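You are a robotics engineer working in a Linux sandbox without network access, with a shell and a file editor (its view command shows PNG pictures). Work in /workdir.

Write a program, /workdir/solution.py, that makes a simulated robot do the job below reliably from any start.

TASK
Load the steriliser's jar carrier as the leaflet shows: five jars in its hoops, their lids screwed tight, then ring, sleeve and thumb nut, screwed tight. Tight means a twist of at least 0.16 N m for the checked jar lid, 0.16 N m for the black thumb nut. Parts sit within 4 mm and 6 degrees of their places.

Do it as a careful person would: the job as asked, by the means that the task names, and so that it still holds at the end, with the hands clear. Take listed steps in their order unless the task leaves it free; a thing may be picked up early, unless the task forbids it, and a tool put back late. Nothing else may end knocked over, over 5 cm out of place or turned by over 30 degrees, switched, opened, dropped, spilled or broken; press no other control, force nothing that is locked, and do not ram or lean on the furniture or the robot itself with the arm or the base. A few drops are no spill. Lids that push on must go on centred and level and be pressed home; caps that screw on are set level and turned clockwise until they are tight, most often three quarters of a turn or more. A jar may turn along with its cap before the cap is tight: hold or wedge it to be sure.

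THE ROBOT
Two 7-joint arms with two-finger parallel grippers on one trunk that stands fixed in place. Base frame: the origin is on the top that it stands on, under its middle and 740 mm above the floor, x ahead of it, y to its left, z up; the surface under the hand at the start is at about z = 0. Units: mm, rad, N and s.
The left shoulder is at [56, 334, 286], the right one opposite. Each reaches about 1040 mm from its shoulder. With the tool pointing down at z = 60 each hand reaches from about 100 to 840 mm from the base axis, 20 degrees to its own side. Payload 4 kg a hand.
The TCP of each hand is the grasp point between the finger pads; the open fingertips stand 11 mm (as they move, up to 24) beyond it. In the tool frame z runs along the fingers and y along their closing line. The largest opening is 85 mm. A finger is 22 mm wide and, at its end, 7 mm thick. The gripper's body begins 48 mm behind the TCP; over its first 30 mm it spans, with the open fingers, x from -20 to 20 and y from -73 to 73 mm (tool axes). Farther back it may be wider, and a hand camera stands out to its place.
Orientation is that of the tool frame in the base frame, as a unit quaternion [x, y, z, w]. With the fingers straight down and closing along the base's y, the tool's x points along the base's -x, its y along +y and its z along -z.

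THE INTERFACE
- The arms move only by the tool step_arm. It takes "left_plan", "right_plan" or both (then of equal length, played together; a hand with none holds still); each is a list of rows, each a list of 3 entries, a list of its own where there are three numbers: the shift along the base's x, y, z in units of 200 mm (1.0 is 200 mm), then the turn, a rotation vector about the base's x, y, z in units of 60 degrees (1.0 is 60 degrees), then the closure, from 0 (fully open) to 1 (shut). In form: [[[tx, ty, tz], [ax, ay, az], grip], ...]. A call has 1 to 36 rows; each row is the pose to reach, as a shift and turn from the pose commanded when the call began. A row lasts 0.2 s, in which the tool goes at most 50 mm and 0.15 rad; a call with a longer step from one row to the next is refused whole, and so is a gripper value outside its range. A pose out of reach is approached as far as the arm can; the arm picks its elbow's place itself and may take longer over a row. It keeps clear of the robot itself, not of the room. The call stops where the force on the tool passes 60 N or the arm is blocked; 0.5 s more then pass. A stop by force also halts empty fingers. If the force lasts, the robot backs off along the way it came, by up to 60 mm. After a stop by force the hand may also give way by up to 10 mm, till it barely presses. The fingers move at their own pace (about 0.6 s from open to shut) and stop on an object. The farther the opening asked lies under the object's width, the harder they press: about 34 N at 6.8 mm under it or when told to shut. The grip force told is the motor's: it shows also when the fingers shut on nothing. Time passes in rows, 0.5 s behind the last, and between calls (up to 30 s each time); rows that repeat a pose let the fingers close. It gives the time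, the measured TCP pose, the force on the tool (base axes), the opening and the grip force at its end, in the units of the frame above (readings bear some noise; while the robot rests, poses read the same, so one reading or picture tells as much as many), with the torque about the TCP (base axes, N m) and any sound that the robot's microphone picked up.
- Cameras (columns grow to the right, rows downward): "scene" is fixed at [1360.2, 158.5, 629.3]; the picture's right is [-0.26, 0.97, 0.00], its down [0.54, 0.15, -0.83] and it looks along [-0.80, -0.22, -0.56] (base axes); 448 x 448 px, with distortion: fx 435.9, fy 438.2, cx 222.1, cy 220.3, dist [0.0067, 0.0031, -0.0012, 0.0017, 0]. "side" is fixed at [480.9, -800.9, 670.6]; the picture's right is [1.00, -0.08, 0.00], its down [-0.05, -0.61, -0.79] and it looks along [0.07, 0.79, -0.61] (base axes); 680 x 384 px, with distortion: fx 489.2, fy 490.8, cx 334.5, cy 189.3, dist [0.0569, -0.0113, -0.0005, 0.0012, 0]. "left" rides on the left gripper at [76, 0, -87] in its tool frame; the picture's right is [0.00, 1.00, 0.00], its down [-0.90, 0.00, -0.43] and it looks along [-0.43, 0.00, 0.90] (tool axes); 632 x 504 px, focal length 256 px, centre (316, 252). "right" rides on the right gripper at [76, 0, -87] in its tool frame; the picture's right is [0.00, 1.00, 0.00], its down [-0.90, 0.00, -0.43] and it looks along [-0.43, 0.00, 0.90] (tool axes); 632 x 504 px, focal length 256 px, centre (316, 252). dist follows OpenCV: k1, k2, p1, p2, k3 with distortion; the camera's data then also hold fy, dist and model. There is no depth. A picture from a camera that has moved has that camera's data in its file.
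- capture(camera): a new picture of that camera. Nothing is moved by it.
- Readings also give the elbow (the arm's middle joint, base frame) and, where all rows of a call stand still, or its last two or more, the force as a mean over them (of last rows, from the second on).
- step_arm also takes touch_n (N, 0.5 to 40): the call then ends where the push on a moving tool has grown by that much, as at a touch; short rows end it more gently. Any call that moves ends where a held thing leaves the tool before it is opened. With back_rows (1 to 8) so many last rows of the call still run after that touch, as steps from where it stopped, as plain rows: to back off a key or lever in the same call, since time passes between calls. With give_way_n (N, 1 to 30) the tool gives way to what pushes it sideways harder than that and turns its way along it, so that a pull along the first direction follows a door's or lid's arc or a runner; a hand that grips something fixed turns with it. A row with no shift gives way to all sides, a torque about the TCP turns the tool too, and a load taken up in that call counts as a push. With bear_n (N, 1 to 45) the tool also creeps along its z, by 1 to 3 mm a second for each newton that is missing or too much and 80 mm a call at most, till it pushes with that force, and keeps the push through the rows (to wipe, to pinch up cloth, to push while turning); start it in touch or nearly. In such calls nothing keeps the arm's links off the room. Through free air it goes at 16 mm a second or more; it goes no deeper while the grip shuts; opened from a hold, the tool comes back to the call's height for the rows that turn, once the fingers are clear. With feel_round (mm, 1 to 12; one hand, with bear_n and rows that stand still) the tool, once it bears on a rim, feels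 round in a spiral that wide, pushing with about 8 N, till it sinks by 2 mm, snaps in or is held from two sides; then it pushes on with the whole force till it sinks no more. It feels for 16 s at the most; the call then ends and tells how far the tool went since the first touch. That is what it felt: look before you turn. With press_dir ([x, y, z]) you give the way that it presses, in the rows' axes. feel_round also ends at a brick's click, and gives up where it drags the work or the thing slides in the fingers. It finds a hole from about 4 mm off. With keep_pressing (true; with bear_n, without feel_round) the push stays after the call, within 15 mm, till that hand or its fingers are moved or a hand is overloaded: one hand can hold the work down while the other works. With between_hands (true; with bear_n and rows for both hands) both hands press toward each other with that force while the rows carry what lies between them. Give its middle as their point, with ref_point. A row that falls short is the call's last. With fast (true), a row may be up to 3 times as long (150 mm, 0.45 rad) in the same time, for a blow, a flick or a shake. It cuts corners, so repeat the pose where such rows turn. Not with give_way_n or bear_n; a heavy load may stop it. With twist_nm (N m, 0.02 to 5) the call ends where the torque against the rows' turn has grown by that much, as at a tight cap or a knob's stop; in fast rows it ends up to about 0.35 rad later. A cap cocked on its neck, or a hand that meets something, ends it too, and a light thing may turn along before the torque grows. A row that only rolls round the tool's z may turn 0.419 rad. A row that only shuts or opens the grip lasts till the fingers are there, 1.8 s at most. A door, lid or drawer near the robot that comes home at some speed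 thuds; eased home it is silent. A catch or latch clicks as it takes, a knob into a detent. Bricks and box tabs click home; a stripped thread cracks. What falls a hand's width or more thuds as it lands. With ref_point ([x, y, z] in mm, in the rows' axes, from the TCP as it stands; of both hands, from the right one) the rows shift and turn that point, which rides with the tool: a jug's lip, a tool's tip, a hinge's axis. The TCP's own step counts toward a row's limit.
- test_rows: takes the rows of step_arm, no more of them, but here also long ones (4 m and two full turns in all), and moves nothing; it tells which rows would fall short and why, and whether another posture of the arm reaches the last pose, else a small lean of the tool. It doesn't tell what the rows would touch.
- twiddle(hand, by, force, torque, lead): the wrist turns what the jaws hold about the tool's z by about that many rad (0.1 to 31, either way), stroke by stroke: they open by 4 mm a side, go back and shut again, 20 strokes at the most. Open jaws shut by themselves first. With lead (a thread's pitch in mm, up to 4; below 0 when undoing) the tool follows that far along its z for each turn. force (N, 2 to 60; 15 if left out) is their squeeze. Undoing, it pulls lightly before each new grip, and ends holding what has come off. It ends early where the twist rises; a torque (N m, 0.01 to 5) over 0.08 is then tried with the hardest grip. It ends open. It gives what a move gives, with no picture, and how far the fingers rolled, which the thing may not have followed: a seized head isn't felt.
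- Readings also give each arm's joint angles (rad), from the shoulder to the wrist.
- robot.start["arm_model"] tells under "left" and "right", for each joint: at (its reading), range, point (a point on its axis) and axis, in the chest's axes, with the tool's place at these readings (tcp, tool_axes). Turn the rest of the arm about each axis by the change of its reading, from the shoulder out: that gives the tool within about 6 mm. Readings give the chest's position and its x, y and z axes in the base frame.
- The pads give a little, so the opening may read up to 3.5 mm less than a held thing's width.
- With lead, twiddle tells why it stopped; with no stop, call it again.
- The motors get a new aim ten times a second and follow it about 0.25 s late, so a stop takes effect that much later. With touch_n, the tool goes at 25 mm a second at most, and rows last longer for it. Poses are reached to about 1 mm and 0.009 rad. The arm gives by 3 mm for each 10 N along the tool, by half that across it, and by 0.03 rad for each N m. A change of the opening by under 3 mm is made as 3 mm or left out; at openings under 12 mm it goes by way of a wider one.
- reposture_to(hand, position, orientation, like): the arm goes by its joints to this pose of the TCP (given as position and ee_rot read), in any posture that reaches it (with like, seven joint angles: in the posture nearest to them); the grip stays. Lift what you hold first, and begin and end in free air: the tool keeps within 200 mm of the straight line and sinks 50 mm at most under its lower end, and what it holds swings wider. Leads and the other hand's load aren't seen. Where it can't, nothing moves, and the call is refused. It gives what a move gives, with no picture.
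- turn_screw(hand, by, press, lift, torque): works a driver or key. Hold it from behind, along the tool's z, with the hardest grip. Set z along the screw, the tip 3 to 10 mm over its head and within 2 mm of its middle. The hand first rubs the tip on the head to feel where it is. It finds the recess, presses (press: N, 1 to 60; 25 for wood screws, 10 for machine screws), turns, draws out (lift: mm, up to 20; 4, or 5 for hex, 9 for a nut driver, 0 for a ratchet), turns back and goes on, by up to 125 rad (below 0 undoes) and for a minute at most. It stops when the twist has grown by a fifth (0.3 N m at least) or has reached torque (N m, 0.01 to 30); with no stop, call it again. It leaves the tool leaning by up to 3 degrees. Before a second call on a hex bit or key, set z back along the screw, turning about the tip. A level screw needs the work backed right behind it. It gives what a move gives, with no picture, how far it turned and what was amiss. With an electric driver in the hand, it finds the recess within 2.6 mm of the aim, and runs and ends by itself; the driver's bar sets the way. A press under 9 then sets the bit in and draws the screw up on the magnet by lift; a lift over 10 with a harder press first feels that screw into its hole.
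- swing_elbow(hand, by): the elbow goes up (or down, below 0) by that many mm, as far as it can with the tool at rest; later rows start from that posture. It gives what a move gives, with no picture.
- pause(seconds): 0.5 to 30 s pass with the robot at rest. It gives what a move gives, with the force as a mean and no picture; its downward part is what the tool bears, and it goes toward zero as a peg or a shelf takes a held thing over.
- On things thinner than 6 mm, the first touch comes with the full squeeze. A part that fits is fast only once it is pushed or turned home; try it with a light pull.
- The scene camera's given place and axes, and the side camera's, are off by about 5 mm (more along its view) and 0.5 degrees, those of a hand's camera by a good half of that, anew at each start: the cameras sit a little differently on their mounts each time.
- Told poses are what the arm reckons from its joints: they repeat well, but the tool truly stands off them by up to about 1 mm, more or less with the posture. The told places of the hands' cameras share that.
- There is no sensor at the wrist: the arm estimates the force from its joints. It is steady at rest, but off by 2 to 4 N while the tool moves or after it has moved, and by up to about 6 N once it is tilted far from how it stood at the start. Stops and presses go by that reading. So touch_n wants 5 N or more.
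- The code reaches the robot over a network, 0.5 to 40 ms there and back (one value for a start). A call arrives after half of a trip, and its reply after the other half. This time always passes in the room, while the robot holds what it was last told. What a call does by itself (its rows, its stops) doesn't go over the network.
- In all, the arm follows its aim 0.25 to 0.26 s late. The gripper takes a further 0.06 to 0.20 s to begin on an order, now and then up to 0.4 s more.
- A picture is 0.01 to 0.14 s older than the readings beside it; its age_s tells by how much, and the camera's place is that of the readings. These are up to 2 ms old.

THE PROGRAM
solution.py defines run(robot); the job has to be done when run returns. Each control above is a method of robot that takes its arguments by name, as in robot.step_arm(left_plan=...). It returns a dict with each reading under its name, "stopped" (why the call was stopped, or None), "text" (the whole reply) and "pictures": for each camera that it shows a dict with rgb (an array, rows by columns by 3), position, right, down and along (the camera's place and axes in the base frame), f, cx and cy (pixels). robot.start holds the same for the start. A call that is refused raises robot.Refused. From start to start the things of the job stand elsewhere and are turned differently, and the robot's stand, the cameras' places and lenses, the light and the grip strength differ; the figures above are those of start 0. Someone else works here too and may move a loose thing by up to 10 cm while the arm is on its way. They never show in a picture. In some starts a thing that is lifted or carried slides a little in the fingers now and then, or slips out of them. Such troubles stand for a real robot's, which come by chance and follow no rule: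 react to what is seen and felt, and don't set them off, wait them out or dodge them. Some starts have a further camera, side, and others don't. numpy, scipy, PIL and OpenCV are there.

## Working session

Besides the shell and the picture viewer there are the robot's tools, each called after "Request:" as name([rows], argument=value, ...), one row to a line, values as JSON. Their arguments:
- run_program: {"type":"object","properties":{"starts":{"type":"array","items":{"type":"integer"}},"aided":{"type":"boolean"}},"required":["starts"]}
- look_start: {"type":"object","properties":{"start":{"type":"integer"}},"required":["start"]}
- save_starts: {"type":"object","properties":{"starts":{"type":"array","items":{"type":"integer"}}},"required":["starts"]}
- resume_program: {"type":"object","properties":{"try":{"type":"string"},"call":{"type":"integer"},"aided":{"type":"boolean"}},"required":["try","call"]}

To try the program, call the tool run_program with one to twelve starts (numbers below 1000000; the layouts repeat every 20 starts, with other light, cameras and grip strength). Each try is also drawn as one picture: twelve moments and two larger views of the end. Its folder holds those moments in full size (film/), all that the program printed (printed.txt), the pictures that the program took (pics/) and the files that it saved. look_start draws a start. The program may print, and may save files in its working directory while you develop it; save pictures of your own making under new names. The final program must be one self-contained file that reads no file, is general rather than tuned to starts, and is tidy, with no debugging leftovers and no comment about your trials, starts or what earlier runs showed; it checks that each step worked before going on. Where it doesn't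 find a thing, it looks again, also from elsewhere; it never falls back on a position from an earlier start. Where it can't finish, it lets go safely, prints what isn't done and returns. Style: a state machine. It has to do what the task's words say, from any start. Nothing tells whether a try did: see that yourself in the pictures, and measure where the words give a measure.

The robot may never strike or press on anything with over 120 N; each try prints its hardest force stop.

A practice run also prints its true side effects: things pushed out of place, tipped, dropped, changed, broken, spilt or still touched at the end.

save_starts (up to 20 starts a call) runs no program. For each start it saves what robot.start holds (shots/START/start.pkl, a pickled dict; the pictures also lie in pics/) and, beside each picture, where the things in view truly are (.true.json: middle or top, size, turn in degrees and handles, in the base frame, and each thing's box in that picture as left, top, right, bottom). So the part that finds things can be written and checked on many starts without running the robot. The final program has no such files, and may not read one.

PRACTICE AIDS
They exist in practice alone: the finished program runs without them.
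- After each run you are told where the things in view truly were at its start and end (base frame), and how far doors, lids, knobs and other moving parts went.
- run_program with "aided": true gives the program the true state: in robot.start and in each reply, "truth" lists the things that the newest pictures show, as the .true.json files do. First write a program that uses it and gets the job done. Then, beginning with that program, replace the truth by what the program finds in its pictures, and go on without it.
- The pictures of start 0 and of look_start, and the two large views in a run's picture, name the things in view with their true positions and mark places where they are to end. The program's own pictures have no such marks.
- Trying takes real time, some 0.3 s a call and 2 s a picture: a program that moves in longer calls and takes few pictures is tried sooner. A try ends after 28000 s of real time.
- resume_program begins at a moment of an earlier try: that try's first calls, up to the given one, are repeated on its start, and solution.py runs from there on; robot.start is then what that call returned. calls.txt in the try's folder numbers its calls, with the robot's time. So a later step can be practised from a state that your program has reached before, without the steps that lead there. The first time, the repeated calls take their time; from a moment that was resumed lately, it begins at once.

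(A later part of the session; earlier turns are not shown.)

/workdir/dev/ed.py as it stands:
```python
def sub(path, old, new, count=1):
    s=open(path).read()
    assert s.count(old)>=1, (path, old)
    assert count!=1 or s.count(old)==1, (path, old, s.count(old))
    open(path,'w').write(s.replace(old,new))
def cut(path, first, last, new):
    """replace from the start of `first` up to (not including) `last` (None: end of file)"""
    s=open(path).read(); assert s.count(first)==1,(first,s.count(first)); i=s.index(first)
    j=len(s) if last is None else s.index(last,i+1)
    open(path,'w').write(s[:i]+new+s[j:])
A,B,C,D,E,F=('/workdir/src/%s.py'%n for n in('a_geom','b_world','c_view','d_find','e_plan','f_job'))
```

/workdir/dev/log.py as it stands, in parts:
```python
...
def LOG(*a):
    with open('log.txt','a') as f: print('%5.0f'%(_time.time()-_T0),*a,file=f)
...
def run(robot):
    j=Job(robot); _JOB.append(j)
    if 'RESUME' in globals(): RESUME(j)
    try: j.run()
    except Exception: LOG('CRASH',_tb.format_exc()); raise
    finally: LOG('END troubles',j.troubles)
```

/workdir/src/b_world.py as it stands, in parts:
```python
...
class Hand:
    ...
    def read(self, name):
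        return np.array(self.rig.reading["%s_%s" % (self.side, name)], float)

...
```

Request:
run_program(starts=[40,41,42,46,48,49,50,51,53,57], aided=true)

```text
start 40: the program crashed; ended at 398 s after 223 calls; force stops 0; side effects: none; picture: runs/026_start40/film.png
truly, at the start (base frame, mm): jar carrier middle [463.0, -10.0, 92.0], turned 45.0 degrees; small rillettes jar middle [308.0, -126.0, 45.0], turned 91.0 degrees; small rillettes jar middle [258.0, -248.0, 45.0], turned -28.0 degrees; small rillettes jar middle [488.0, -219.0, 45.0], turned 45.0 degrees; small rillettes jar middle [329.0, -309.0, 45.0], turned -168.0 degrees; small rillettes jar middle [357.0, -207.0, 45.0], turned 15.0 degrees; clamping ring middle [567.0, 197.0, 23.0], turned 42.0 degrees; wooden sleeve middle [865.0, 90.0, 20.0], turned 64.0 degrees; checked jar lid middle [555.0, -159.0, 17.0], turned 45.0 degrees; checked jar lid middle [631.0, -111.0, 17.0], turned -144.0 degrees; checked jar lid middle [685.0, 77.0, 17.0], turned -48.0 degrees; checked jar lid middle [761.0, -11.0, 15.0], turned -89.0 degrees; checked jar lid middle [787.0, 316.0, 5.0], turned -33.0 degrees; black thumb nut middle [705.0, 252.0, 11.0], turned -80.0 degrees; leaflet middle [275.0, 186.0, 133.0], turned 42.0 degrees; jar board middle [488.0, -35.0, 13.0], turned 45.0 degrees
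truly, at the end (base frame, mm): jar carrier middle [463.0, -10.0, 92.0], turned 45.0 degrees; small rillettes jar middle [418.0, 36.0, 53.0], turned 95.0 degrees; small rillettes jar middle [475.0, -75.0, 53.0], turned 62.0 degrees; small rillettes jar middle [493.0, 49.0, 53.0], turned 1.0 degrees; small rillettes jar middle [530.0, -21.0, 53.0], turned 118.0 degrees; small rillettes jar middle [406.0, -41.0, 53.0], turned -66.0 degrees; clamping ring middle [567.0, 197.0, 23.0], turned 42.0 degrees; wooden sleeve middle [865.0, 90.0, 20.0], turned 64.0 degrees; checked jar lid middle [406.0, -41.0, 83.0], turned 85.0 degrees; checked jar lid middle [632.0, -111.0, 17.0], turned -144.0 degrees; checked jar lid middle [685.0, 77.0, 17.0], turned -48.0 degrees; checked jar lid middle [761.0, -11.0, 15.0], turned -89.0 degrees; checked jar lid middle [787.0, 316.0, 5.0], turned -33.0 degrees; black thumb nut middle [704.0, 253.0, 11.0], turned -79.0 degrees; jar board middle [488.0, -35.0, 13.0], turned 45.0 degrees; leaflet middle [275.0, 186.0, 133.0], turned 42.0 degrees
ution.py")["run"](Robot())
  File "solution.py", line 2236, in run
    try: j.run()
         ~~~~~^^
  File "solution.py", line 1720, in run
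    state = state()
  File "solution.py", line 2225, in g
    try: return f(self)
                ~^^^^^^
  File "solution.py", line 1854, in inspect
    self.look_into_carrier()
    ~~~~~~~~~~~~~~~~~~~~~~^^
  File "solution.py", line 1847, in look_into_carrier
    views = self.views_of(self.world.carrier.centre, INSPECTION_HEIGHT)
  File "solution.py", line 1748, in views_of
    first = hand.look()
  File "solution.py", line 508, in look
    return View(self.rig.call("capture", camera=self.side)["pictures"][self.side], self.mount, self.opening)
                ~~~~~~~~~~~~~^^^^^^^^^^^^^^^^^^^^^^^^^^^^^
  File "solution.py", line 2195, in _logged
    _REC.append(dict(_state(),n=n,cam=kw['camera'],truth=list(_TRUTH),opening=H.opening,R=H.pose[1].tolist())); _json.dump(_REC,open('rec.json','w'))
                                                                                                                ~~~~~~~~~~^^^^^^^^^^^^^^^^^^^^^^^^^^^
    for chunk in iterable:
                 ^^^^^^^^
    yield from _iterencode_list(o, _current_indent_level)
    yield from chunks
    yield from chunks
    yield from chunks
    yield from chunks
    o = _default(o)
    raise TypeError(f'Object of type {o.__class__.__name__} '
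                    f'is not JSON serializable')
TypeError: Object of type bool is not JSON serializable

start 41: the program crashed; ended at 404 s after 212 calls; force stops 0; side effects: none; picture: runs/026_start41/film.png
truly, at the start (base frame, mm): jar carrier middle [534.0, 60.0, 92.0], turned 45.0 degrees; small rillettes jar middle [383.0, -267.0, 45.0], turned 58.0 degrees; small rillettes jar middle [639.0, -74.0, 45.0], turned 135.0 degrees; small rillettes jar middle [583.0, -131.0, 45.0], turned -54.0 degrees; small rillettes jar middle [334.0, -170.0, 45.0], turned 143.0 degrees; small rillettes jar middle [467.0, -120.0, 45.0], turned 45.0 degrees; clamping ring middle [704.0, 181.0, 23.0], turned 45.0 degrees; wooden sleeve middle [923.0, 128.0, 9.0], turned -119.0 degrees; checked jar lid middle [366.0, -83.0, 17.0], turned -168.0 degrees; checked jar lid middle [686.0, -28.0, 17.0], turned 45.0 degrees; checked jar lid middle [762.0, 23.0, 17.0], turned 141.0 degrees; checked jar lid middle [856.0, 80.0, 14.0], turned 140.0 degrees; checked jar lid middle [752.0, 425.0, 5.0], turned -11.0 degrees; black thumb nut middle [857.0, 294.0, 9.0], turned -96.0 degrees; leaflet middle [308.0, 216.0, 133.0], turned 50.0 degrees; jar board middle [559.0, 35.0, 13.0], turned 45.0 degrees
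truly, at the end (base frame, mm): jar carrier middle [534.0, 60.0, 92.0], turned 45.0 degrees; small rillettes jar middle [599.0, 50.0, 53.0], turned 57.0 degrees; small rillettes jar middle [487.0, 107.0, 53.0], turned 112.0 degrees; small rillettes jar middle [564.0, 119.0, 53.0], turned -117.0 degrees; small rillettes jar middle [544.0, -5.0, 53.0], turned 112.0 degrees; small rillettes jar middle [476.0, 30.0, 53.0], turned -99.0 degrees; clamping ring middle [704.0, 181.0, 23.0], turned 45.0 degrees; wooden sleeve middle [923.0, 128.0, 9.0], turned -119.0 degrees; checked jar lid middle [366.0, -83.0, 17.0], turned -168.0 degrees; checked jar lid middle [476.0, 30.0, 83.0], turned 85.0 degrees; checked jar lid middle [762.0, 23.0, 17.0], turned 141.0 degrees; checked jar lid middle [856.0, 80.0, 14.0], turned 140.0 degrees; checked jar lid middle [752.0, 425.0, 5.0], turned -11.0 degrees; black thumb nut middle [857.0, 294.0, 9.0], turned -96.0 degrees; jar board middle [559.0, 35.0, 13.0], turned 45.0 degrees; leaflet middle [308.0, 216.0, 133.0], turned 50.0 degrees
truly, parts that move: spinner lid turns from 0 (shut) to 95 (open) degrees: -0 at the start, -0 to -0 on the way, -0 at the end
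ution.py")["run"](Robot())
  File "solution.py", line 2236, in run
    try: j.run()
         ~~~~~^^
  File "solution.py", line 1720, in run
    state = state()
  File "solution.py", line 2225, in g
    try: return f(self)
                ~^^^^^^
  File "solution.py", line 1854, in inspect
    self.look_into_carrier()
    ~~~~~~~~~~~~~~~~~~~~~~^^
  File "solution.py", line 1847, in look_into_carrier
    views = self.views_of(self.world.carrier.centre, INSPECTION_HEIGHT)
  File "solution.py", line 1748, in views_of
    first = hand.look()
  File "solution.py", line 508, in look
    return View(self.rig.call("capture", camera=self.side)["pictures"][self.side], self.mount, self.opening)
                ~~~~~~~~~~~~~^^^^^^^^^^^^^^^^^^^^^^^^^^^^^
  File "solution.py", line 2195, in _logged
    _REC.append(dict(_state(),n=n,cam=kw['camera'],truth=list(_TRUTH),opening=H.opening,R=H.pose[1].tolist())); _json.dump(_REC,open('rec.json','w'))
                                                                                                                ~~~~~~~~~~^^^^^^^^^^^^^^^^^^^^^^^^^^^
    for chunk in iterable:
                 ^^^^^^^^
    yield from _iterencode_list(o, _current_indent_level)
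    yield from chunks
    yield from chunks
    yield from chunks
    yield from chunks
    o = _default(o)
    raise TypeError(f'Object of type {o.__class__.__name__} '
                    f'is not JSON serializable')
TypeError: Object of type bool is not JSON serializable

start 42: the program crashed; ended at 385 s after 206 calls; force stops 0; side effects: none; picture: runs/026_start42/film.png
truly, at the start (base frame, mm): jar carrier middle [497.0, -46.0, 92.0], turned 91.0 degrees; small rillettes jar middle [501.0, -232.0, 45.0], turned -100.0 degrees; small rillettes jar middle [698.0, -251.0, 45.0], turned -104.0 degrees; small rillettes jar middle [687.0, -343.0, 45.0], turned -146.0 degrees; small rillettes jar middle [541.0, -355.0, 45.0], turned -153.0 degrees; small rillettes jar middle [672.0, -166.0, 45.0], turned -97.0 degrees; clamping ring middle [527.0, 161.0, 23.0], turned 91.0 degrees; wooden sleeve middle [451.0, 264.0, 32.0], turned -75.0 degrees; checked jar lid middle [650.0, -72.0, 17.0], turned -16.0 degrees; checked jar lid middle [665.0, 3.0, 17.0], turned 91.0 degrees; checked jar lid middle [664.0, 88.0, 17.0], turned 91.0 degrees; checked jar lid middle [662.0, 173.0, 17.0], turned 91.0 degrees; checked jar lid middle [685.0, 346.0, 5.0], turned 111.0 degrees; black thumb nut middle [614.0, 359.0, 9.0], turned 176.0 degrees; jar board middle [532.0, -45.0, 13.0], turned 91.0 degrees; leaflet middle [211.0, 17.0, 133.0], turned 82.0 degrees
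truly, at the end (base frame, mm): jar carrier middle [497.0, -46.0, 92.0], turned 91.0 degrees; small rillettes jar middle [475.0, 17.0, 53.0], turned -97.0 degrees; small rillettes jar middle [478.0, -109.0, 53.0], turned -59.0 degrees; small rillettes jar middle [551.0, -83.0, 53.0], turned 169.0 degrees; small rillettes jar middle [550.0, -6.0, 53.0], turned -78.0 degrees; small rillettes jar middle [431.0, -46.0, 53.0], turned 133.0 degrees; clamping ring middle [527.0, 161.0, 23.0], turned 91.0 degrees; wooden sleeve middle [451.0, 264.0, 32.0], turned -75.0 degrees; checked jar lid middle [431.0, -46.0, 83.0], turned 69.0 degrees; checked jar lid middle [665.0, 3.0, 17.0], turned 91.0 degrees; checked jar lid middle [664.0, 88.0, 17.0], turned 91.0 degrees; checked jar lid middle [662.0, 173.0, 17.0], turned 91.0 degrees; checked jar lid middle [685.0, 346.0, 5.0], turned 111.0 degrees; black thumb nut middle [614.0, 359.0, 9.0], turned 176.0 degrees; jar board middle [532.0, -45.0, 13.0], turned 91.0 degrees; leaflet middle [211.0, 17.0, 133.0], turned 82.0 degrees
ution.py")["run"](Robot())
  File "solution.py", line 2236, in run
    try: j.run()
         ~~~~~^^
  File "solution.py", line 1720, in run
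    state = state()
  File "solution.py", line 2225, in g
    try: return f(self)
                ~^^^^^^
  File "solution.py", line 1854, in inspect
    self.look_into_carrier()
    ~~~~~~~~~~~~~~~~~~~~~~^^
  File "solution.py", line 1847, in look_into_carrier
    views = self.views_of(self.world.carrier.centre, INSPECTION_HEIGHT)
  File "solution.py", line 1748, in views_of
    first = hand.look()
  File "solution.py", line 508, in look
    return View(self.rig.call("capture", camera=self.side)["pictures"][self.side], self.mount, self.opening)
                ~~~~~~~~~~~~~^^^^^^^^^^^^^^^^^^^^^^^^^^^^^
  File "solution.py", line 2195, in _logged
    _REC.append(dict(_state(),n=n,cam=kw['camera'],truth=list(_TRUTH),opening=H.opening,R=H.pose[1].tolist())); _json.dump(_REC,open('rec.json','w'))
                                                                                                                ~~~~~~~~~~^^^^^^^^^^^^^^^^^^^^^^^^^^^
    for chunk in iterable:
                 ^^^^^^^^
    yield from _iterencode_list(o, _current_indent_level)
    yield from chunks
    yield from chunks
    yield from chunks
    yield from chunks
    o = _default(o)
    raise TypeError(f'Object of type {o.__class__.__name__} '
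                    f'is not JSON serializable')
TypeError: Object of type bool is not JSON serializable

start 46: the program crashed; ended at 553 s after 282 calls; force stops 0; side effects: none; picture: runs/026_start46/film.png
truly, at the start (base frame, mm): jar carrier middle [485.0, -130.0, 92.0], turned 90.0 degrees; small rillettes jar middle [676.0, -428.0, 45.0], turned -108.0 degrees; small rillettes jar middle [650.0, -345.0, 45.0], turned 90.0 degrees; small rillettes jar middle [650.0, -260.0, 45.0], turned 90.0 degrees; small rillettes jar middle [571.0, -453.0, 45.0], turned 121.0 degrees; small rillettes jar middle [565.0, -305.0, 45.0], turned 90.0 degrees; clamping ring middle [505.0, 102.0, 23.0], turned 92.0 degrees; wooden sleeve middle [669.0, 261.0, 20.0], turned -5.0 degrees; checked jar lid middle [669.0, -187.0, 17.0], turned 9.0 degrees; checked jar lid middle [480.0, -310.0, 17.0], turned 21.0 degrees; checked jar lid middle [655.0, 0.0, 17.0], turned 90.0 degrees; checked jar lid middle [655.0, 85.0, 17.0], turned 90.0 degrees; checked jar lid middle [562.0, 231.0, 13.0], turned -179.0 degrees; black thumb nut middle [492.0, 247.0, 9.0], turned -13.0 degrees; leaflet middle [185.0, -43.0, 133.0], turned 94.0 degrees; jar board middle [520.0, -130.0, 13.0], turned 90.0 degrees
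truly, at the end (base frame, mm): jar carrier middle [485.0, -130.0, 92.0], turned 90.0 degrees; small rillettes jar middle [465.0, -68.0, 53.0], turned -124.0 degrees; small rillettes jar middle [539.0, -90.0, 53.0], turned 90.0 degrees; small rillettes jar middle [465.0, -193.0, 53.0], turned 109.0 degrees; small rillettes jar middle [539.0, -169.0, 53.0], turned 166.0 degrees; small rillettes jar middle [420.0, -129.0, 53.0], turned 28.0 degrees; clamping ring middle [505.0, 102.0, 23.0], turned 92.0 degrees; wooden sleeve middle [669.0, 261.0, 20.0], turned -5.0 degrees; checked jar lid middle [669.0, -187.0, 17.0], turned 9.0 degrees; checked jar lid middle [420.0, -129.0, 83.0], turned 152.0 degrees; checked jar lid middle [655.0, 0.0, 17.0], turned 90.0 degrees; checked jar lid middle [655.0, 85.0, 17.0], turned 90.0 degrees; checked jar lid middle [562.0, 231.0, 13.0], turned -179.0 degrees; black thumb nut middle [492.0, 247.0, 9.0], turned -13.0 degrees; jar board middle [520.0, -130.0, 13.0], turned 90.0 degrees; leaflet middle [185.0, -43.0, 133.0], turned 94.0 degrees
ution.py")["run"](Robot())
  File "solution.py", line 2236, in run
    try: j.run()
         ~~~~~^^
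  File "solution.py", line 1720, in run
    state = state()
  File "solution.py", line 2225, in g
    try: return f(self)
                ~^^^^^^
  File "solution.py", line 1854, in inspect
    self.look_into_carrier()
    ~~~~~~~~~~~~~~~~~~~~~~^^
  File "solution.py", line 1847, in look_into_carrier
    views = self.views_of(self.world.carrier.centre, INSPECTION_HEIGHT)
  File "solution.py", line 1748, in views_of
    first = hand.look()
  File "solution.py", line 508, in look
    return View(self.rig.call("capture", camera=self.side)["pictures"][self.side], self.mount, self.opening)
                ~~~~~~~~~~~~~^^^^^^^^^^^^^^^^^^^^^^^^^^^^^
  File "solution.py", line 2195, in _logged
    _REC.append(dict(_state(),n=n,cam=kw['camera'],truth=list(_TRUTH),opening=H.opening,R=H.pose[1].tolist())); _json.dump(_REC,open('rec.json','w'))
                                                                                                                ~~~~~~~~~~^^^^^^^^^^^^^^^^^^^^^^^^^^^
    for chunk in iterable:
                 ^^^^^^^^
    yield from _iterencode_list(o, _current_indent_level)
    yield from chunks
    yield from chunks
    yield from chunks
    yield from chunks
    o = _default(o)
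    raise TypeError(f'Object of type {o.__class__.__name__} '
                    f'is not JSON serializable')
TypeError: Object of type bool is not JSON serializable

start 48: the program crashed; ended at 923 s after 454 calls; force stops 0; side effects: none; picture: runs/026_start48/film.png
truly, at the start (base frame, mm): jar carrier middle [463.0, -10.0, 92.0], turned 45.0 degrees; small rillettes jar middle [245.0, -208.0, 45.0], turned 86.0 degrees; small rillettes jar middle [287.0, -395.0, 27.0], turned -49.0 degrees; small rillettes jar middle [526.0, -233.0, 45.0], turned -131.0 degrees; small rillettes jar middle [270.0, -303.0, 45.0], turned -120.0 degrees; small rillettes jar middle [397.0, -229.0, 45.0], turned -108.0 degrees; clamping ring middle [633.0, 110.0, 23.0], turned 45.0 degrees; wooden sleeve middle [764.0, 256.0, 20.0], turned 96.0 degrees; checked jar lid middle [319.0, -112.0, 17.0], turned -50.0 degrees; checked jar lid middle [615.0, -99.0, 17.0], turned 45.0 degrees; checked jar lid middle [698.0, -50.0, 17.0], turned 36.0 degrees; checked jar lid middle [792.0, 58.0, 17.0], turned -144.0 degrees; checked jar lid middle [821.0, 143.0, 13.0], turned 65.0 degrees; black thumb nut middle [686.0, 245.0, 21.0], turned -14.0 degrees; leaflet middle [323.0, 213.0, 133.0], turned 45.0 degrees; jar board middle [488.0, -35.0, 13.0], turned 45.0 degrees
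truly, at the end (base frame, mm): jar carrier middle [463.0, -10.0, 92.0], turned 45.0 degrees; small rillettes jar middle [404.0, -39.0, 53.0], turned 33.0 degrees; small rillettes jar middle [473.0, -76.0, 53.0], turned 99.0 degrees; small rillettes jar middle [493.0, 48.0, 53.0], turned -176.0 degrees; small rillettes jar middle [528.0, -20.0, 53.0], turned -180.0 degrees; small rillettes jar middle [416.0, 36.0, 53.0], turned -123.0 degrees; clamping ring middle [633.0, 110.0, 23.0], turned 45.0 degrees; wooden sleeve middle [764.0, 256.0, 20.0], turned 96.0 degrees; checked jar lid middle [319.0, -112.0, 17.0], turned -50.0 degrees; checked jar lid middle [404.0, -39.0, 83.0], turned 114.0 degrees; checked jar lid middle [698.0, -50.0, 17.0], turned 36.0 degrees; checked jar lid middle [792.0, 58.0, 17.0], turned -144.0 degrees; checked jar lid middle [821.0, 143.0, 13.0], turned 65.0 degrees; black thumb nut middle [686.0, 245.0, 21.0], turned -14.0 degrees; jar board middle [488.0, -35.0, 13.0], turned 45.0 degrees; cheese mill presser middle [194.0, 725.0, 352.0], slid to -0.0 (shut 0.0, open 38.0)
truly, parts that move: cheese mill presser slides from 0 (shut) to 38 (open) mm: -0 at the start, -0 to -0 on the way, -0 at the end; cheese mill lid turns from 0 (shut) to 100 (open) degrees: -0 at the start, -0 to -0 on the way, -0 at the end
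ution.py")["run"](Robot())
  File "solution.py", line 2236, in run
    try: j.run()
         ~~~~~^^
  File "solution.py", line 1720, in run
    state = state()
  File "solution.py", line 2225, in g
    try: return f(self)
                ~^^^^^^
  File "solution.py", line 1854, in inspect
    self.look_into_carrier()
    ~~~~~~~~~~~~~~~~~~~~~~^^
  File "solution.py", line 1847, in look_into_carrier
    views = self.views_of(self.world.carrier.centre, INSPECTION_HEIGHT)
  File "solution.py", line 1748, in views_of
    first = hand.look()
  File "solution.py", line 508, in look
    return View(self.rig.call("capture", camera=self.side)["pictures"][self.side], self.mount, self.opening)
                ~~~~~~~~~~~~~^^^^^^^^^^^^^^^^^^^^^^^^^^^^^
  File "solution.py", line 2195, in _logged
    _REC.append(dict(_state(),n=n,cam=kw['camera'],truth=list(_TRUTH),opening=H.opening,R=H.pose[1].tolist())); _json.dump(_REC,open('rec.json','w'))
                                                                                                                ~~~~~~~~~~^^^^^^^^^^^^^^^^^^^^^^^^^^^
    for chunk in iterable:
                 ^^^^^^^^
    yield from _iterencode_list(o, _current_indent_level)
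    yield from chunks
    yield from chunks
    yield from chunks
    yield from chunks
    o = _default(o)
    raise TypeError(f'Object of type {o.__class__.__name__} '
                    f'is not JSON serializable')
TypeError: Object of type bool is not JSON serializable

start 49: the program crashed; ended at 442 s after 254 calls; force stops 0; side effects: none; picture: runs/026_start49/film.png
truly, at the start (base frame, mm): jar carrier middle [506.0, -103.0, 92.0], turned 135.0 degrees; small rillettes jar middle [602.0, -262.0, 45.0], turned 121.0 degrees; small rillettes jar middle [735.0, -173.0, 45.0], turned 48.0 degrees; small rillettes jar middle [796.0, -119.0, 45.0], turned 42.0 degrees; small rillettes jar middle [770.0, -285.0, 45.0], turned -99.0 degrees; small rillettes jar middle [837.0, -195.0, 45.0], turned 89.0 degrees; clamping ring middle [305.0, 64.0, 23.0], turned -131.0 degrees; wooden sleeve middle [250.0, 166.0, 20.0], turned -157.0 degrees; checked jar lid middle [654.0, -11.0, 17.0], turned 135.0 degrees; checked jar lid middle [617.0, 64.0, 17.0], turned 126.0 degrees; checked jar lid middle [567.0, 136.0, 15.0], turned 163.0 degrees; checked jar lid middle [474.0, 170.0, 17.0], turned 135.0 degrees; checked jar lid middle [414.0, 230.0, 17.0], turned 135.0 degrees; black thumb nut middle [354.0, 289.0, 9.0], turned 57.0 degrees; leaflet middle [281.0, -245.0, 133.0], turned 135.0 degrees; jar board middle [530.0, -78.0, 13.0], turned 135.0 degrees
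truly, at the end (base frame, mm): jar carrier middle [506.0, -103.0, 92.0], turned 135.0 degrees; small rillettes jar middle [459.0, -149.0, 53.0], turned 0.0 degrees; small rillettes jar middle [447.0, -72.0, 53.0], turned 62.0 degrees; small rillettes jar middle [536.0, -161.0, 53.0], turned 42.0 degrees; small rillettes jar middle [516.0, -38.0, 53.0], turned -175.0 degrees; small rillettes jar middle [571.0, -91.0, 53.0], turned 122.0 degrees; clamping ring middle [305.0, 64.0, 23.0], turned -131.0 degrees; wooden sleeve middle [250.0, 166.0, 20.0], turned -157.0 degrees; checked jar lid middle [459.0, -149.0, 83.0], turned -65.0 degrees; checked jar lid middle [617.0, 64.0, 17.0], turned 126.0 degrees; checked jar lid middle [567.0, 136.0, 15.0], turned 163.0 degrees; checked jar lid middle [474.0, 170.0, 17.0], turned 135.0 degrees; checked jar lid middle [414.0, 230.0, 17.0], turned 135.0 degrees; black thumb nut middle [354.0, 289.0, 9.0], turned 57.0 degrees; jar board middle [530.0, -78.0, 13.0], turned 135.0 degrees; leaflet middle [281.0, -245.0, 133.0], turned 135.0 degrees
ution.py")["run"](Robot())
  File "solution.py", line 2236, in run
    try: j.run()
         ~~~~~^^
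  File "solution.py", line 1720, in run
    state = state()
  File "solution.py", line 2225, in g
    try: return f(self)
                ~^^^^^^
  File "solution.py", line 1854, in inspect
    self.look_into_carrier()
    ~~~~~~~~~~~~~~~~~~~~~~^^
  File "solution.py", line 1847, in look_into_carrier
    views = self.views_of(self.world.carrier.centre, INSPECTION_HEIGHT)
  File "solution.py", line 1748, in views_of
    first = hand.look()
  File "solution.py", line 508, in look
    return View(self.rig.call("capture", camera=self.side)["pictures"][self.side], self.mount, self.opening)
                ~~~~~~~~~~~~~^^^^^^^^^^^^^^^^^^^^^^^^^^^^^
  File "solution.py", line 2195, in _logged
    _REC.append(dict(_state(),n=n,cam=kw['camera'],truth=list(_TRUTH),opening=H.opening,R=H.pose[1].tolist())); _json.dump(_REC,open('rec.json','w'))
                                                                                                                ~~~~~~~~~~^^^^^^^^^^^^^^^^^^^^^^^^^^^
    for chunk in iterable:
                 ^^^^^^^^
    yield from _iterencode_list(o, _current_indent_level)
    yield from chunks
    yield from chunks
    yield from chunks
    yield from chunks
    o = _default(o)
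    raise TypeError(f'Object of type {o.__class__.__name__} '
                    f'is not JSON serializable')
TypeError: Object of type bool is not JSON serializable

start 50: the program crashed; ended at 345 s after 203 calls; force stops 0; side effects: none; picture: runs/026_start50/film.png
truly, at the start (base frame, mm): jar carrier middle [463.0, -10.0, 92.0], turned 45.0 degrees; small rillettes jar middle [394.0, -362.0, 45.0], turned 107.0 degrees; small rillettes jar middle [359.0, -269.0, 45.0], turned 112.0 degrees; small rillettes jar middle [214.0, -329.0, 27.0], turned -44.0 degrees; small rillettes jar middle [294.0, -138.0, 45.0], turned -79.0 degrees; small rillettes jar middle [514.0, -225.0, 45.0], turned 141.0 degrees; clamping ring middle [611.0, 148.0, 23.0], turned -48.0 degrees; wooden sleeve middle [753.0, 236.0, 9.0], turned -46.0 degrees; checked jar lid middle [555.0, -159.0, 17.0], turned 45.0 degrees; checked jar lid middle [615.0, -99.0, 17.0], turned 45.0 degrees; checked jar lid middle [712.0, -62.0, 15.0], turned -47.0 degrees; checked jar lid middle [762.0, 28.0, 17.0], turned 178.0 degrees; checked jar lid middle [839.0, 246.0, 5.0], turned 90.0 degrees; black thumb nut middle [675.0, 261.0, 21.0], turned 63.0 degrees; leaflet middle [286.0, 215.0, 133.0], turned 46.0 degrees; jar board middle [488.0, -35.0, 13.0], turned 45.0 degrees
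truly, at the end (base frame, mm): jar carrier middle [463.0, -10.0, 92.0], turned 45.0 degrees; small rillettes jar middle [528.0, -20.0, 53.0], turned 48.0 degrees; small rillettes jar middle [404.0, -40.0, 53.0], turned 42.0 degrees; small rillettes jar middle [473.0, -76.0, 53.0], turned 52.0 degrees; small rillettes jar middle [416.0, 36.0, 53.0], turned -109.0 degrees; small rillettes jar middle [493.0, 48.0, 53.0], turned 96.0 degrees; clamping ring middle [611.0, 148.0, 23.0], turned -48.0 degrees; wooden sleeve middle [753.0, 236.0, 9.0], turned -46.0 degrees; checked jar lid middle [404.0, -40.0, 83.0], turned 115.0 degrees; checked jar lid middle [615.0, -99.0, 17.0], turned 45.0 degrees; checked jar lid middle [712.0, -62.0, 15.0], turned -47.0 degrees; checked jar lid middle [762.0, 28.0, 17.0], turned 178.0 degrees; checked jar lid middle [839.0, 246.0, 5.0], turned 90.0 degrees; black thumb nut middle [675.0, 261.0, 21.0], turned 63.0 degrees; jar board middle [488.0, -35.0, 13.0], turned 45.0 degrees; leaflet middle [286.0, 215.0, 133.0], turned 46.0 degrees
truly, parts that move: cheese mill lid turns from 0 (shut) to 100 (open) degrees: -0 at the start, -0 to -0 on the way, -0 at the end
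ution.py")["run"](Robot())
  File "solution.py", line 2236, in run
    try: j.run()
         ~~~~~^^
  File "solution.py", line 1720, in run
    state = state()
  File "solution.py", line 2225, in g
    try: return f(self)
                ~^^^^^^
  File "solution.py", line 1854, in inspect
    self.look_into_carrier()
    ~~~~~~~~~~~~~~~~~~~~~~^^
  File "solution.py", line 1847, in look_into_carrier
    views = self.views_of(self.world.carrier.centre, INSPECTION_HEIGHT)
  File "solution.py", line 1748, in views_of
    first = hand.look()
  File "solution.py", line 508, in look
    return View(self.rig.call("capture", camera=self.side)["pictures"][self.side], self.mount, self.opening)
                ~~~~~~~~~~~~~^^^^^^^^^^^^^^^^^^^^^^^^^^^^^
  File "solution.py", line 2195, in _logged
    _REC.append(dict(_state(),n=n,cam=kw['camera'],truth=list(_TRUTH),opening=H.opening,R=H.pose[1].tolist())); _json.dump(_REC,open('rec.json','w'))
                                                                                                                ~~~~~~~~~~^^^^^^^^^^^^^^^^^^^^^^^^^^^
    for chunk in iterable:
                 ^^^^^^^^
    yield from _iterencode_list(o, _current_indent_level)
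    yield from chunks
    yield from chunks
    yield from chunks
    yield from chunks
    o = _default(o)
    raise TypeError(f'Object of type {o.__class__.__name__} '
                    f'is not JSON serializable')
TypeError: Object of type bool is not JSON serializable

start 51: the program crashed; ended at 308 s after 186 calls; force stops 0; side effects: none; picture: runs/026_start51/film.png
truly, at the start (base frame, mm): jar carrier middle [463.0, -10.0, 92.0], turned 45.0 degrees; small rillettes jar middle [318.0, -216.0, 45.0], turned 142.0 degrees; small rillettes jar middle [250.0, -264.0, 45.0], turned 92.0 degrees; small rillettes jar middle [488.0, -219.0, 45.0], turned 45.0 degrees; small rillettes jar middle [291.0, -131.0, 45.0], turned 130.0 degrees; small rillettes jar middle [410.0, -294.0, 45.0], turned 120.0 degrees; clamping ring middle [633.0, 110.0, 23.0], turned 45.0 degrees; wooden sleeve middle [745.0, 246.0, 20.0], turned 137.0 degrees; checked jar lid middle [555.0, -159.0, 17.0], turned 45.0 degrees; checked jar lid middle [615.0, -99.0, 17.0], turned 45.0 degrees; checked jar lid middle [736.0, -42.0, 14.0], turned 147.0 degrees; checked jar lid middle [780.0, 32.0, 17.0], turned 135.0 degrees; checked jar lid middle [716.0, 315.0, 5.0], turned 135.0 degrees; black thumb nut middle [817.0, 140.0, 11.0], turned 85.0 degrees; jar board middle [488.0, -35.0, 13.0], turned 45.0 degrees; leaflet middle [252.0, 195.0, 133.0], turned 43.0 degrees
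truly, at the end (base frame, mm): jar carrier middle [463.0, -10.0, 92.0], turned 45.0 degrees; small rillettes jar middle [494.0, 48.0, 53.0], turned 97.0 degrees; small rillettes jar middle [529.0, -21.0, 53.0], turned 93.0 degrees; small rillettes jar middle [416.0, 36.0, 53.0], turned 90.0 degrees; small rillettes jar middle [405.0, -42.0, 53.0], turned -29.0 degrees; small rillettes jar middle [474.0, -76.0, 53.0], turned 75.0 degrees; clamping ring middle [633.0, 110.0, 23.0], turned 45.0 degrees; wooden sleeve middle [745.0, 246.0, 20.0], turned 137.0 degrees; checked jar lid middle [405.0, -42.0, 83.0], turned 56.0 degrees; checked jar lid middle [615.0, -99.0, 17.0], turned 45.0 degrees; checked jar lid middle [736.0, -42.0, 14.0], turned 147.0 degrees; checked jar lid middle [780.0, 32.0, 17.0], turned 135.0 degrees; checked jar lid middle [716.0, 315.0, 5.0], turned 135.0 degrees; black thumb nut middle [817.0, 140.0, 11.0], turned 85.0 degrees; jar board middle [488.0, -35.0, 13.0], turned 45.0 degrees; leaflet middle [252.0, 195.0, 133.0], turned 43.0 degrees
truly, parts that move: nutcracker lever turns from 0 (shut) to 77 (open) degrees: 0 at the start, 0 to 0 on the way, 0 at the end
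ution.py")["run"](Robot())
  File "solution.py", line 2236, in run
    try: j.run()
         ~~~~~^^
  File "solution.py", line 1720, in run
    state = state()
  File "solution.py", line 2225, in g
    try: return f(self)
                ~^^^^^^
  File "solution.py", line 1854, in inspect
    self.look_into_carrier()
    ~~~~~~~~~~~~~~~~~~~~~~^^
  File "solution.py", line 1847, in look_into_carrier
    views = self.views_of(self.world.carrier.centre, INSPECTION_HEIGHT)
  File "solution.py", line 1748, in views_of
    first = hand.look()
  File "solution.py", line 508, in look
    return View(self.rig.call("capture", camera=self.side)["pictures"][self.side], self.mount, self.opening)
                ~~~~~~~~~~~~~^^^^^^^^^^^^^^^^^^^^^^^^^^^^^
  File "solution.py", line 2195, in _logged
    _REC.append(dict(_state(),n=n,cam=kw['camera'],truth=list(_TRUTH),opening=H.opening,R=H.pose[1].tolist())); _json.dump(_REC,open('rec.json','w'))
                                                                                                                ~~~~~~~~~~^^^^^^^^^^^^^^^^^^^^^^^^^^^
    for chunk in iterable:
                 ^^^^^^^^
    yield from _iterencode_list(o, _current_indent_level)
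    yield from chunks
    yield from chunks
    yield from chunks
    yield from chunks
    o = _default(o)
    raise TypeError(f'Object of type {o.__class__.__name__} '
                    f'is not JSON serializable')
TypeError: Object of type bool is not JSON serializable

start 53: the program crashed; ended at 305 s after 175 calls; force stops 0; side effects: none; picture: runs/026_start53/film.png
truly, at the start (base frame, mm): jar carrier middle [485.0, -30.0, 92.0], turned 90.0 degrees; small rillettes jar middle [614.0, -341.0, 45.0], turned 112.0 degrees; small rillettes jar middle [649.0, -230.0, 45.0], turned -90.0 degrees; small rillettes jar middle [566.0, -198.0, 45.0], turned -126.0 degrees; small rillettes jar middle [513.0, -299.0, 45.0], turned -41.0 degrees; small rillettes jar middle [468.0, -202.0, 45.0], turned -148.0 degrees; clamping ring middle [520.0, 176.0, 23.0], turned 90.0 degrees; wooden sleeve middle [548.0, 306.0, 32.0], turned -169.0 degrees; checked jar lid middle [698.0, -143.0, 15.0], turned 155.0 degrees; checked jar lid middle [679.0, 23.0, 17.0], turned -133.0 degrees; checked jar lid middle [655.0, 100.0, 17.0], turned 90.0 degrees; checked jar lid middle [655.0, 185.0, 17.0], turned 90.0 degrees; checked jar lid middle [678.0, 265.0, 17.0], turned 87.0 degrees; black thumb nut middle [450.0, 298.0, 21.0], turned -174.0 degrees; leaflet middle [190.0, 10.0, 133.0], turned 93.0 degrees; jar board middle [520.0, -30.0, 13.0], turned 90.0 degrees
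truly, at the end (base frame, mm): jar carrier middle [485.0, -30.0, 92.0], turned 90.0 degrees; small rillettes jar middle [538.0, -70.0, 53.0], turned 126.0 degrees; small rillettes jar middle [465.0, -93.0, 53.0], turned -30.0 degrees; small rillettes jar middle [465.0, 33.0, 53.0], turned -156.0 degrees; small rillettes jar middle [538.0, 10.0, 53.0], turned 158.0 degrees; small rillettes jar middle [419.0, -30.0, 53.0], turned -133.0 degrees; clamping ring middle [520.0, 176.0, 23.0], turned 90.0 degrees; wooden sleeve middle [548.0, 306.0, 32.0], turned -169.0 degrees; checked jar lid middle [698.0, -143.0, 15.0], turned 155.0 degrees; checked jar lid middle [538.0, 10.0, 83.0], turned -63.0 degrees; checked jar lid middle [655.0, 100.0, 17.0], turned 90.0 degrees; checked jar lid middle [655.0, 185.0, 17.0], turned 90.0 degrees; checked jar lid middle [678.0, 265.0, 17.0], turned 87.0 degrees; black thumb nut middle [450.0, 298.0, 21.0], turned -174.0 degrees; jar board middle [520.0, -30.0, 13.0], turned 90.0 degrees; leaflet middle [190.0, 10.0, 133.0], turned 93.0 degrees
ution.py")["run"](Robot())
  File "solution.py", line 2236, in run
    try: j.run()
         ~~~~~^^
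  File "solution.py", line 1720, in run
    state = state()
  File "solution.py", line 2225, in g
    try: return f(self)
                ~^^^^^^
  File "solution.py", line 1854, in inspect
    self.look_into_carrier()
    ~~~~~~~~~~~~~~~~~~~~~~^^
  File "solution.py", line 1847, in look_into_carrier
    views = self.views_of(self.world.carrier.centre, INSPECTION_HEIGHT)
  File "solution.py", line 1748, in views_of
    first = hand.look()
  File "solution.py", line 508, in look
    return View(self.rig.call("capture", camera=self.side)["pictures"][self.side], self.mount, self.opening)
                ~~~~~~~~~~~~~^^^^^^^^^^^^^^^^^^^^^^^^^^^^^
  File "solution.py", line 2195, in _logged
    _REC.append(dict(_state(),n=n,cam=kw['camera'],truth=list(_TRUTH),opening=H.opening,R=H.pose[1].tolist())); _json.dump(_REC,open('rec.json','w'))
                                                                                                                ~~~~~~~~~~^^^^^^^^^^^^^^^^^^^^^^^^^^^
    for chunk in iterable:
                 ^^^^^^^^
    yield from _iterencode_list(o, _current_indent_level)
    yield from chunks
    yield from chunks
    yield from chunks
    yield from chunks
    o = _default(o)
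    raise TypeError(f'Object of type {o.__class__.__name__} '
                    f'is not JSON serializable')
TypeError: Object of type bool is not JSON serializable

start 57: the program crashed; ended at 334 s after 199 calls; force stops 0; side effects: none; picture: runs/026_start57/film.png
truly, at the start (base frame, mm): jar carrier middle [522.0, 23.0, 92.0], turned -137.0 degrees; small rillettes jar middle [310.0, -120.0, 45.0], turned -105.0 degrees; small rillettes jar middle [457.0, -298.0, 45.0], turned 53.0 degrees; small rillettes jar middle [523.0, -184.0, 45.0], turned 45.0 degrees; small rillettes jar middle [304.0, -350.0, 27.0], turned 136.0 degrees; small rillettes jar middle [397.0, -177.0, 45.0], turned -147.0 degrees; clamping ring middle [669.0, 146.0, 23.0], turned 45.0 degrees; wooden sleeve middle [800.0, 253.0, 20.0], turned -41.0 degrees; checked jar lid middle [590.0, -124.0, 17.0], turned 45.0 degrees; checked jar lid middle [656.0, -76.0, 17.0], turned 126.0 degrees; checked jar lid middle [716.0, -20.0, 17.0], turned 75.0 degrees; checked jar lid middle [771.0, 57.0, 17.0], turned 45.0 degrees; checked jar lid middle [871.0, 223.0, 5.0], turned 154.0 degrees; black thumb nut middle [739.0, 306.0, 9.0], turned 167.0 degrees; leaflet middle [253.0, 207.0, 133.0], turned 58.0 degrees; jar board middle [523.0, 0.0, 13.0], turned 45.0 degrees
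truly, at the end (base frame, mm): jar carrier middle [522.0, 23.0, 92.0], turned -137.0 degrees; small rillettes jar middle [492.0, -35.0, 53.0], turned -160.0 degrees; small rillettes jar middle [581.0, 51.0, 53.0], turned -22.0 degrees; small rillettes jar middle [457.0, 36.0, 53.0], turned 45.0 degrees; small rillettes jar middle [568.0, -25.0, 53.0], turned -138.0 degrees; small rillettes jar middle [514.0, 88.0, 53.0], turned 168.0 degrees; clamping ring middle [669.0, 146.0, 23.0], turned 45.0 degrees; wooden sleeve middle [800.0, 253.0, 20.0], turned -41.0 degrees; checked jar lid middle [492.0, -35.0, 83.0], turned 145.0 degrees; checked jar lid middle [656.0, -76.0, 17.0], turned 126.0 degrees; checked jar lid middle [716.0, -20.0, 17.0], turned 75.0 degrees; checked jar lid middle [771.0, 57.0, 17.0], turned 45.0 degrees; checked jar lid middle [871.0, 223.0, 5.0], turned 154.0 degrees; black thumb nut middle [739.0, 306.0, 9.0], turned 167.0 degrees; jar board middle [523.0, 0.0, 13.0], turned 45.0 degrees; cheese mill middle [214.0, 759.0, 245.0], turned -135.0 degrees
truly, parts that move: cheese mill lid turns from 0 (shut) to 100 (open) degrees: -0 at the start, -0 to -0 on the way, -0 at the end
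ution.py")["run"](Robot())
  File "solution.py", line 2236, in run
    try: j.run()
         ~~~~~^^
  File "solution.py", line 1720, in run
    state = state()
  File "solution.py", line 2225, in g
    try: return f(self)
                ~^^^^^^
  File "solution.py", line 1854, in inspect
    self.look_into_carrier()
    ~~~~~~~~~~~~~~~~~~~~~~^^
  File "solution.py", line 1847, in look_into_carrier
    views = self.views_of(self.world.carrier.centre, INSPECTION_HEIGHT)
  File "solution.py", line 1748, in views_of
    first = hand.look()
  File "solution.py", line 508, in look
    return View(self.rig.call("capture", camera=self.side)["pictures"][self.side], self.mount, self.opening)
                ~~~~~~~~~~~~~^^^^^^^^^^^^^^^^^^^^^^^^^^^^^
  File "solution.py", line 2195, in _logged
    _REC.append(dict(_state(),n=n,cam=kw['camera'],truth=list(_TRUTH),opening=H.opening,R=H.pose[1].tolist())); _json.dump(_REC,open('rec.json','w'))
                                                                                                                ~~~~~~~~~~^^^^^^^^^^^^^^^^^^^^^^^^^^^
    for chunk in iterable:
                 ^^^^^^^^
    yield from _iterencode_list(o, _current_indent_level)
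    yield from chunks
    yield from chunks
    yield from chunks
    yield from chunks
    o = _default(o)
    raise TypeError(f'Object of type {o.__class__.__name__} '
                    f'is not JSON serializable')
TypeError: Object of type bool is not JSON serializable
```

```bash
cd /workdir && python3 - <<'EOF'
exec(open('/workdir/dev/ed.py').read())
L='/workdir/dev/log.py'
sub(L,"_json.dump(_REC,open('rec.json','w'))","_json.dump(_REC,open('rec.json','w'),default=float)")
sub(L,"LOG('CRASH',_tb.format_exc()); raise","LOG('CRASH',_tb.format_exc()); print('CRASH',_tb.format_exc()[-200:])")
EOF
for d in runs/026_*; do echo "== $d $(grep -c 'STATE fetch' $d/log.txt) fetches; real $(tail -1 $d/log.txt)"; grep -h "TROUBLE\|DQ\|LINKROOM\|REFUSED" $d/log.txt | cut -c1-200; done
```

```text
== runs/026_start40 8 fetches; real   715 END troubles 1
   64    #12 repo r t40 [299.8 -500.4 410.6] yaw 35 tilt 0.2 Fz 0.3 Tz 0.04 w 85.1 0.1   DQ 0.18  
  141    #27 repo l t95 [299.3 500.3 410.3] yaw -35 tilt 0.3 Fz 1.3 Tz -0.11 w 85.1 0.1   DQ 0.15  
  218 TROUBLE fetch the jar is no longer where it was
  321    #66 repo l t196 [300.2 500.2 409.9] yaw -35 tilt 0.2 Fz 0.2 Tz -0.08 w 85.1 0.0   DQ 0.15  
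== runs/026_start41 7 fetches; real   712 END troubles 1
  232 TROUBLE carry the right hand did not get where it was sent (stopped in row 6 (right hand): the held thing left the tool; the commanded pose is now the measured one)
== runs/026_start42 7 fetches; real   671 END troubles 1
   64    #12 repo r t40 [299.0 -500.2 409.8] yaw 34 tilt 0.1 Fz 0.4 Tz -0.14 w 85.2 0.2   DQ 0.14  
  142    #26 repo l t94 [299.6 499.6 409.9] yaw -35 tilt 0.2 Fz 0.0 Tz 0.0 w 85.2 0.0   DQ 0.15  
  200 TROUBLE fetch the jar is no longer where it was
  232    #52 repo r t150 [299.7 -500.4 409.9] yaw 35 tilt 0.2 Fz 0.0 Tz -0.03 w 75.1 0.1   DQ 0.17  
  292    #64 repo l t188 [299.5 500.0 410.5] yaw -34 tilt 0.0 Fz -0.4 Tz -0.05 w 85.2 0.1   DQ 0.13  
== runs/026_start46 9 fetches; real   914 END troubles 2
   56    #11 repo r t39 [299.8 -499.9 410.0] yaw 35 tilt 0.2 Fz -1.6 Tz -0.16 w 85.2 0.1   DQ 0.16  
  278 TROUBLE fetch the jar is no longer where it was
  314    #80 repo r t195 [300.1 -500.2 410.5] yaw 35 tilt 0.2 Fz -0.4 Tz 0.38 w 75.2 0.0   DQ 0.19  
  416 TROUBLE carry the right hand did not get where it was sent (stopped in row 7 (right hand): the held thing left the tool; the commanded pose is now the measured one)
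== runs/026_start48 19 fetches; real  1397 END troubles 8
   63    #11 repo r t40 [300.0 -500.6 410.5] yaw 34 tilt 0.1 Fz -1.1 Tz -0.15 w 85.2 0.0   DQ 0.18  
  469 TROUBLE fetch the jar is no longer where it was
  494    #164 repo r t280 [299.4 -500.2 410.1] yaw 35 tilt 0.2 Fz -1.1 Tz -0.02 w 75.7 0.1   DQ 0.16  
  565 TROUBLE fetch the jar is no longer where it was
  649    #203 repo l t391 [299.9 500.4 410.1] yaw -34 tilt 0.3 Fz -0.5 Tz 0.04 w 85.2 0.0   DQ 0.17  
  660 TROUBLE fetch the jar is no longer where it was
  663    #210 repo r t404 [299.6 -294.2 240.4] yaw 140 tilt 0.1 Fz -0.5 Tz -0.07 w 75.7 0.0   DQ 0.12  
  731    #231 repo l t456 [299.5 500.5 410.3] yaw -34 tilt 0.3 Fz -0.9 Tz 0.0 w 85.2 0.1   DQ 0.16  
  744 TROUBLE fetch the jar is no longer where it was
  814    #259 repo l t522 [299.6 499.6 410.0] yaw -35 tilt 0.3 Fz -1.2 Tz 0.18 w 85.2 0.0   DQ 0.16  
  827 TROUBLE fetch the jar is no longer where it was
  852    #276 repo r t553 [300.0 -499.8 410.3] yaw 34 tilt 0.0 Fz -0.7 Tz -0.11 w 75.7 0.2   DQ 0.15  
  902    #287 repo l t591 [299.5 500.0 409.7] yaw -35 tilt 0.2 Fz -1.8 Tz 0.08 w 85.2 0.0   DQ 0.14  
  913 TROUBLE fetch the jar is no longer where it was
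  994    #316 repo l t663 [300.1 499.9 410.2] yaw -34 tilt 0.2 Fz 0.0 Tz 0.06 w 85.2 0.2   DQ 0.17  
 1011 TROUBLE fetch the jar is no longer where it was
 1097    #349 repo l t743 [299.5 500.4 410.2] yaw -35 tilt 0.4 Fz -0.5 Tz 0.03 w 85.2 0.0   DQ 0.15  
 1105 TROUBLE fetch the jar is no longer where it was
 1130    #365 repo r t771 [299.5 -500.2 410.1] yaw 34 tilt 0.1 Fz -0.2 Tz -0.06 w 75.7 0.0   DQ 0.19  
 1178    #376 repo l t806 [299.6 500.0 410.0] yaw -34 tilt 0.2 Fz -1.9 Tz 0.14 w 85.2 0.1   DQ 0.13  
== runs/026_start49 10 fetches; real   797 END troubles 1
  141    #27 repo l t94 [299.3 500.5 410.5] yaw -34 tilt 0.3 Fz -1.2 Tz 0.02 w 85.1 0.2   DQ 0.13  
  228 TROUBLE carry the right hand did not get where it was sent (stopped in row 7 (right hand): the held thing left the tool; the commanded pose is now the measured one)
  261    #57 repo r t158 [299.9 -499.6 410.7] yaw 34 tilt 0.3 Fz 1.7 Tz 0.02 w 46.2 0.1   DQ 0.15  
== runs/026_start50 8 fetches; real   653 END troubles 0
   56    #12 repo r t40 [299.7 -499.9 409.9] yaw 34 tilt 0.3 Fz -0.1 Tz -0.01 w 85.3 0.1   DQ 0.18  
  147    #27 repo l t95 [299.5 500.1 410.0] yaw -35 tilt 0.4 Fz -0.6 Tz -0.01 w 85.3 0.1   DQ 0.15  
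  469    #139 step r t258 [291.8 -179.8 97.0] yaw 117 tilt 44.5 Fz 0.8 Tz 0.19 w 65.2 0.0 twist_nm=2 LINKROOM 1   
  470    #140 step r t259 [291.7 -179.9 96.4] yaw 117 tilt 45.2 Fz 0.0 Tz 0.21 w 75.2 0.0 twist_nm=2 LINKROOM -1   
== runs/026_start51 7 fetches; real   606 END troubles 0
  147    #25 repo l t93 [299.7 500.0 409.8] yaw -35 tilt 0.2 Fz -0.9 Tz 0.15 w 85.3 0.0   DQ 0.17  
== runs/026_start53 6 fetches; real   575 END troubles 0
   59    #11 repo r t40 [299.6 -500.4 409.7] yaw 34 tilt 0.3 Fz 0.7 Tz -0.15 w 85.3 0.0   DQ 0.19  
  130    #25 repo l t93 [299.4 499.7 410.1] yaw -34 tilt 0.2 Fz -0.7 Tz -0.12 w 85.3 0.2   DQ 0.12  
  419    #131 repo r t242 [299.4 -500.3 410.1] yaw 34 tilt 0.4 Fz -0.5 Tz -0.13 w 65.3 0.1   DQ 0.13  
  536    #165 step l t289 [538.3 9.9 100.0] yaw -134 tilt 0.2 Fz 1.7 Tz -0.17 w 60.3 0.0  LINKROOM 2   
  542    #166 step l t291 [538.2 10.1 100.0] yaw -135 tilt 0.2 Fz 1.1 Tz -0.25 w 52.0 22.2 twist_nm=2 LINKROOM 2   
  545    #167 step l t292 [538.3 10.0 99.9] yaw -135 tilt 0.2 Fz 6.1 Tz -0.25 w 52.0 23.0 twist_nm=2 LINKROOM 2   
== runs/026_start57 8 fetches; real   628 END troubles 0
   57    #11 repo r t40 [299.3 -500.3 409.3] yaw 34 tilt 0.2 Fz -1.7 Tz -0.06 w 85.2 0.1   DQ 0.19  
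```

```bash
cd /workdir && grep -v "   #" runs/026_start48/log.txt | cut -c1-260 | sed -n 1,200p | grep -n "STATE fetch\|search_parts\|TROUBLE" | sed -n 18,62p; for s in 40 42 46; do grep -v "   #" runs/026_start$s/log.txt | grep -B4 -A8 "TROUBLE fetch" | grep "STATE fetch\|search_parts\|TROUBLE"| cut -c1-330; done
```

```text
156:  360 STATE fetch right jar at (269.9, -302.0, 45.0), tilted 0 deg -> jar at (314.4, -250.6, 45.0), tilted 0 deg slot None lean 15
157:  366   search_parts jar at (270.1, -303.1, 45.0), tilted 0 deg v0.35 err[0.1 -0.1 0.0] tilt0
158:  368   search_parts jar at (270.0, -302.8, 45.0), tilted 0 deg v0.38 err[-0.0 0.2 0.0] tilt0
162:  389 STATE fetch right jar at (314.5, -250.3, 45.0), tilted 0 deg -> jar at (528.0, -20.6, 53.4), tilted 0 deg slot 0 lean 0
163:  393   search_parts jar at (315.2, -250.2, 45.0), tilted 0 deg v0.54 err[0.2 -0.2 0.0] tilt0
164:  396   search_parts jar at (315.0, -250.3, 45.0), tilted 0 deg v0.58 err[-0.0 -0.3 0.0] tilt0
185:  431 STATE fetch right jar at (287.2, -393.7, 27.0), tilted 90 deg -> jar at (335.6, -243.5, 39.0), tilted 90 deg slot None lean 90
186:  437   search_parts jar at (287.2, -394.7, 27.0), tilted 90 deg v0.53 err[0.2 0.3 0.0] tilt90
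187:  440   search_parts jar at (287.3, -395.0, 27.0), tilted 90 deg v0.49 err[0.3 -0.0 0.0] tilt90
191:  457 STATE fetch right jar at (335.8, -243.8, 39.3), tilted 90 deg -> jar at (335.6, -243.5, 45.0), tilted 0 deg slot None lean 45
192:  466   search_parts jar at (343.4, -242.2, 39.0), tilted 90 deg v0.00 err[8.4 0.8 0.0] tilt90
193:  469   search_parts no jar
194:  469 TROUBLE fetch the jar is no longer where it was
  206 STATE fetch right jar at (310.1, -127.1, 45.0), tilted 0 deg -> jar at (418.2, 36.5, 53.4), tilted 0 deg slot 2 lean 0
  212   search_parts jar at (309.1, -126.1, 45.0), tilted 0 deg v0.53 err[1.1 -0.1 0.0] tilt0
  218   search_parts no jar
  218 TROUBLE fetch the jar is no longer where it was
  191 STATE fetch right jar at (500.7, -231.7, 45.0), tilted 0 deg -> jar at (430.4, -46.6, 53.4), tilted 0 deg slot 3 lean 0
  196   search_parts jar at (500.7, -231.1, 45.0), tilted 0 deg v0.63 err[-0.3 0.9 0.0] tilt0
  200   search_parts no jar
  200 TROUBLE fetch the jar is no longer where it was
  259 STATE fetch right jar at (649.5, -259.4, 45.0), tilted 0 deg -> jar at (464.4, -192.0, 53.4), tilted 0 deg slot 4 lean 0
  275   search_parts jar at (650.0, -259.4, 45.0), tilted 0 deg v0.48 err[-0.0 0.6 0.0] tilt0
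  278   search_parts no jar
  278 TROUBLE fetch the jar is no longer where it was
```

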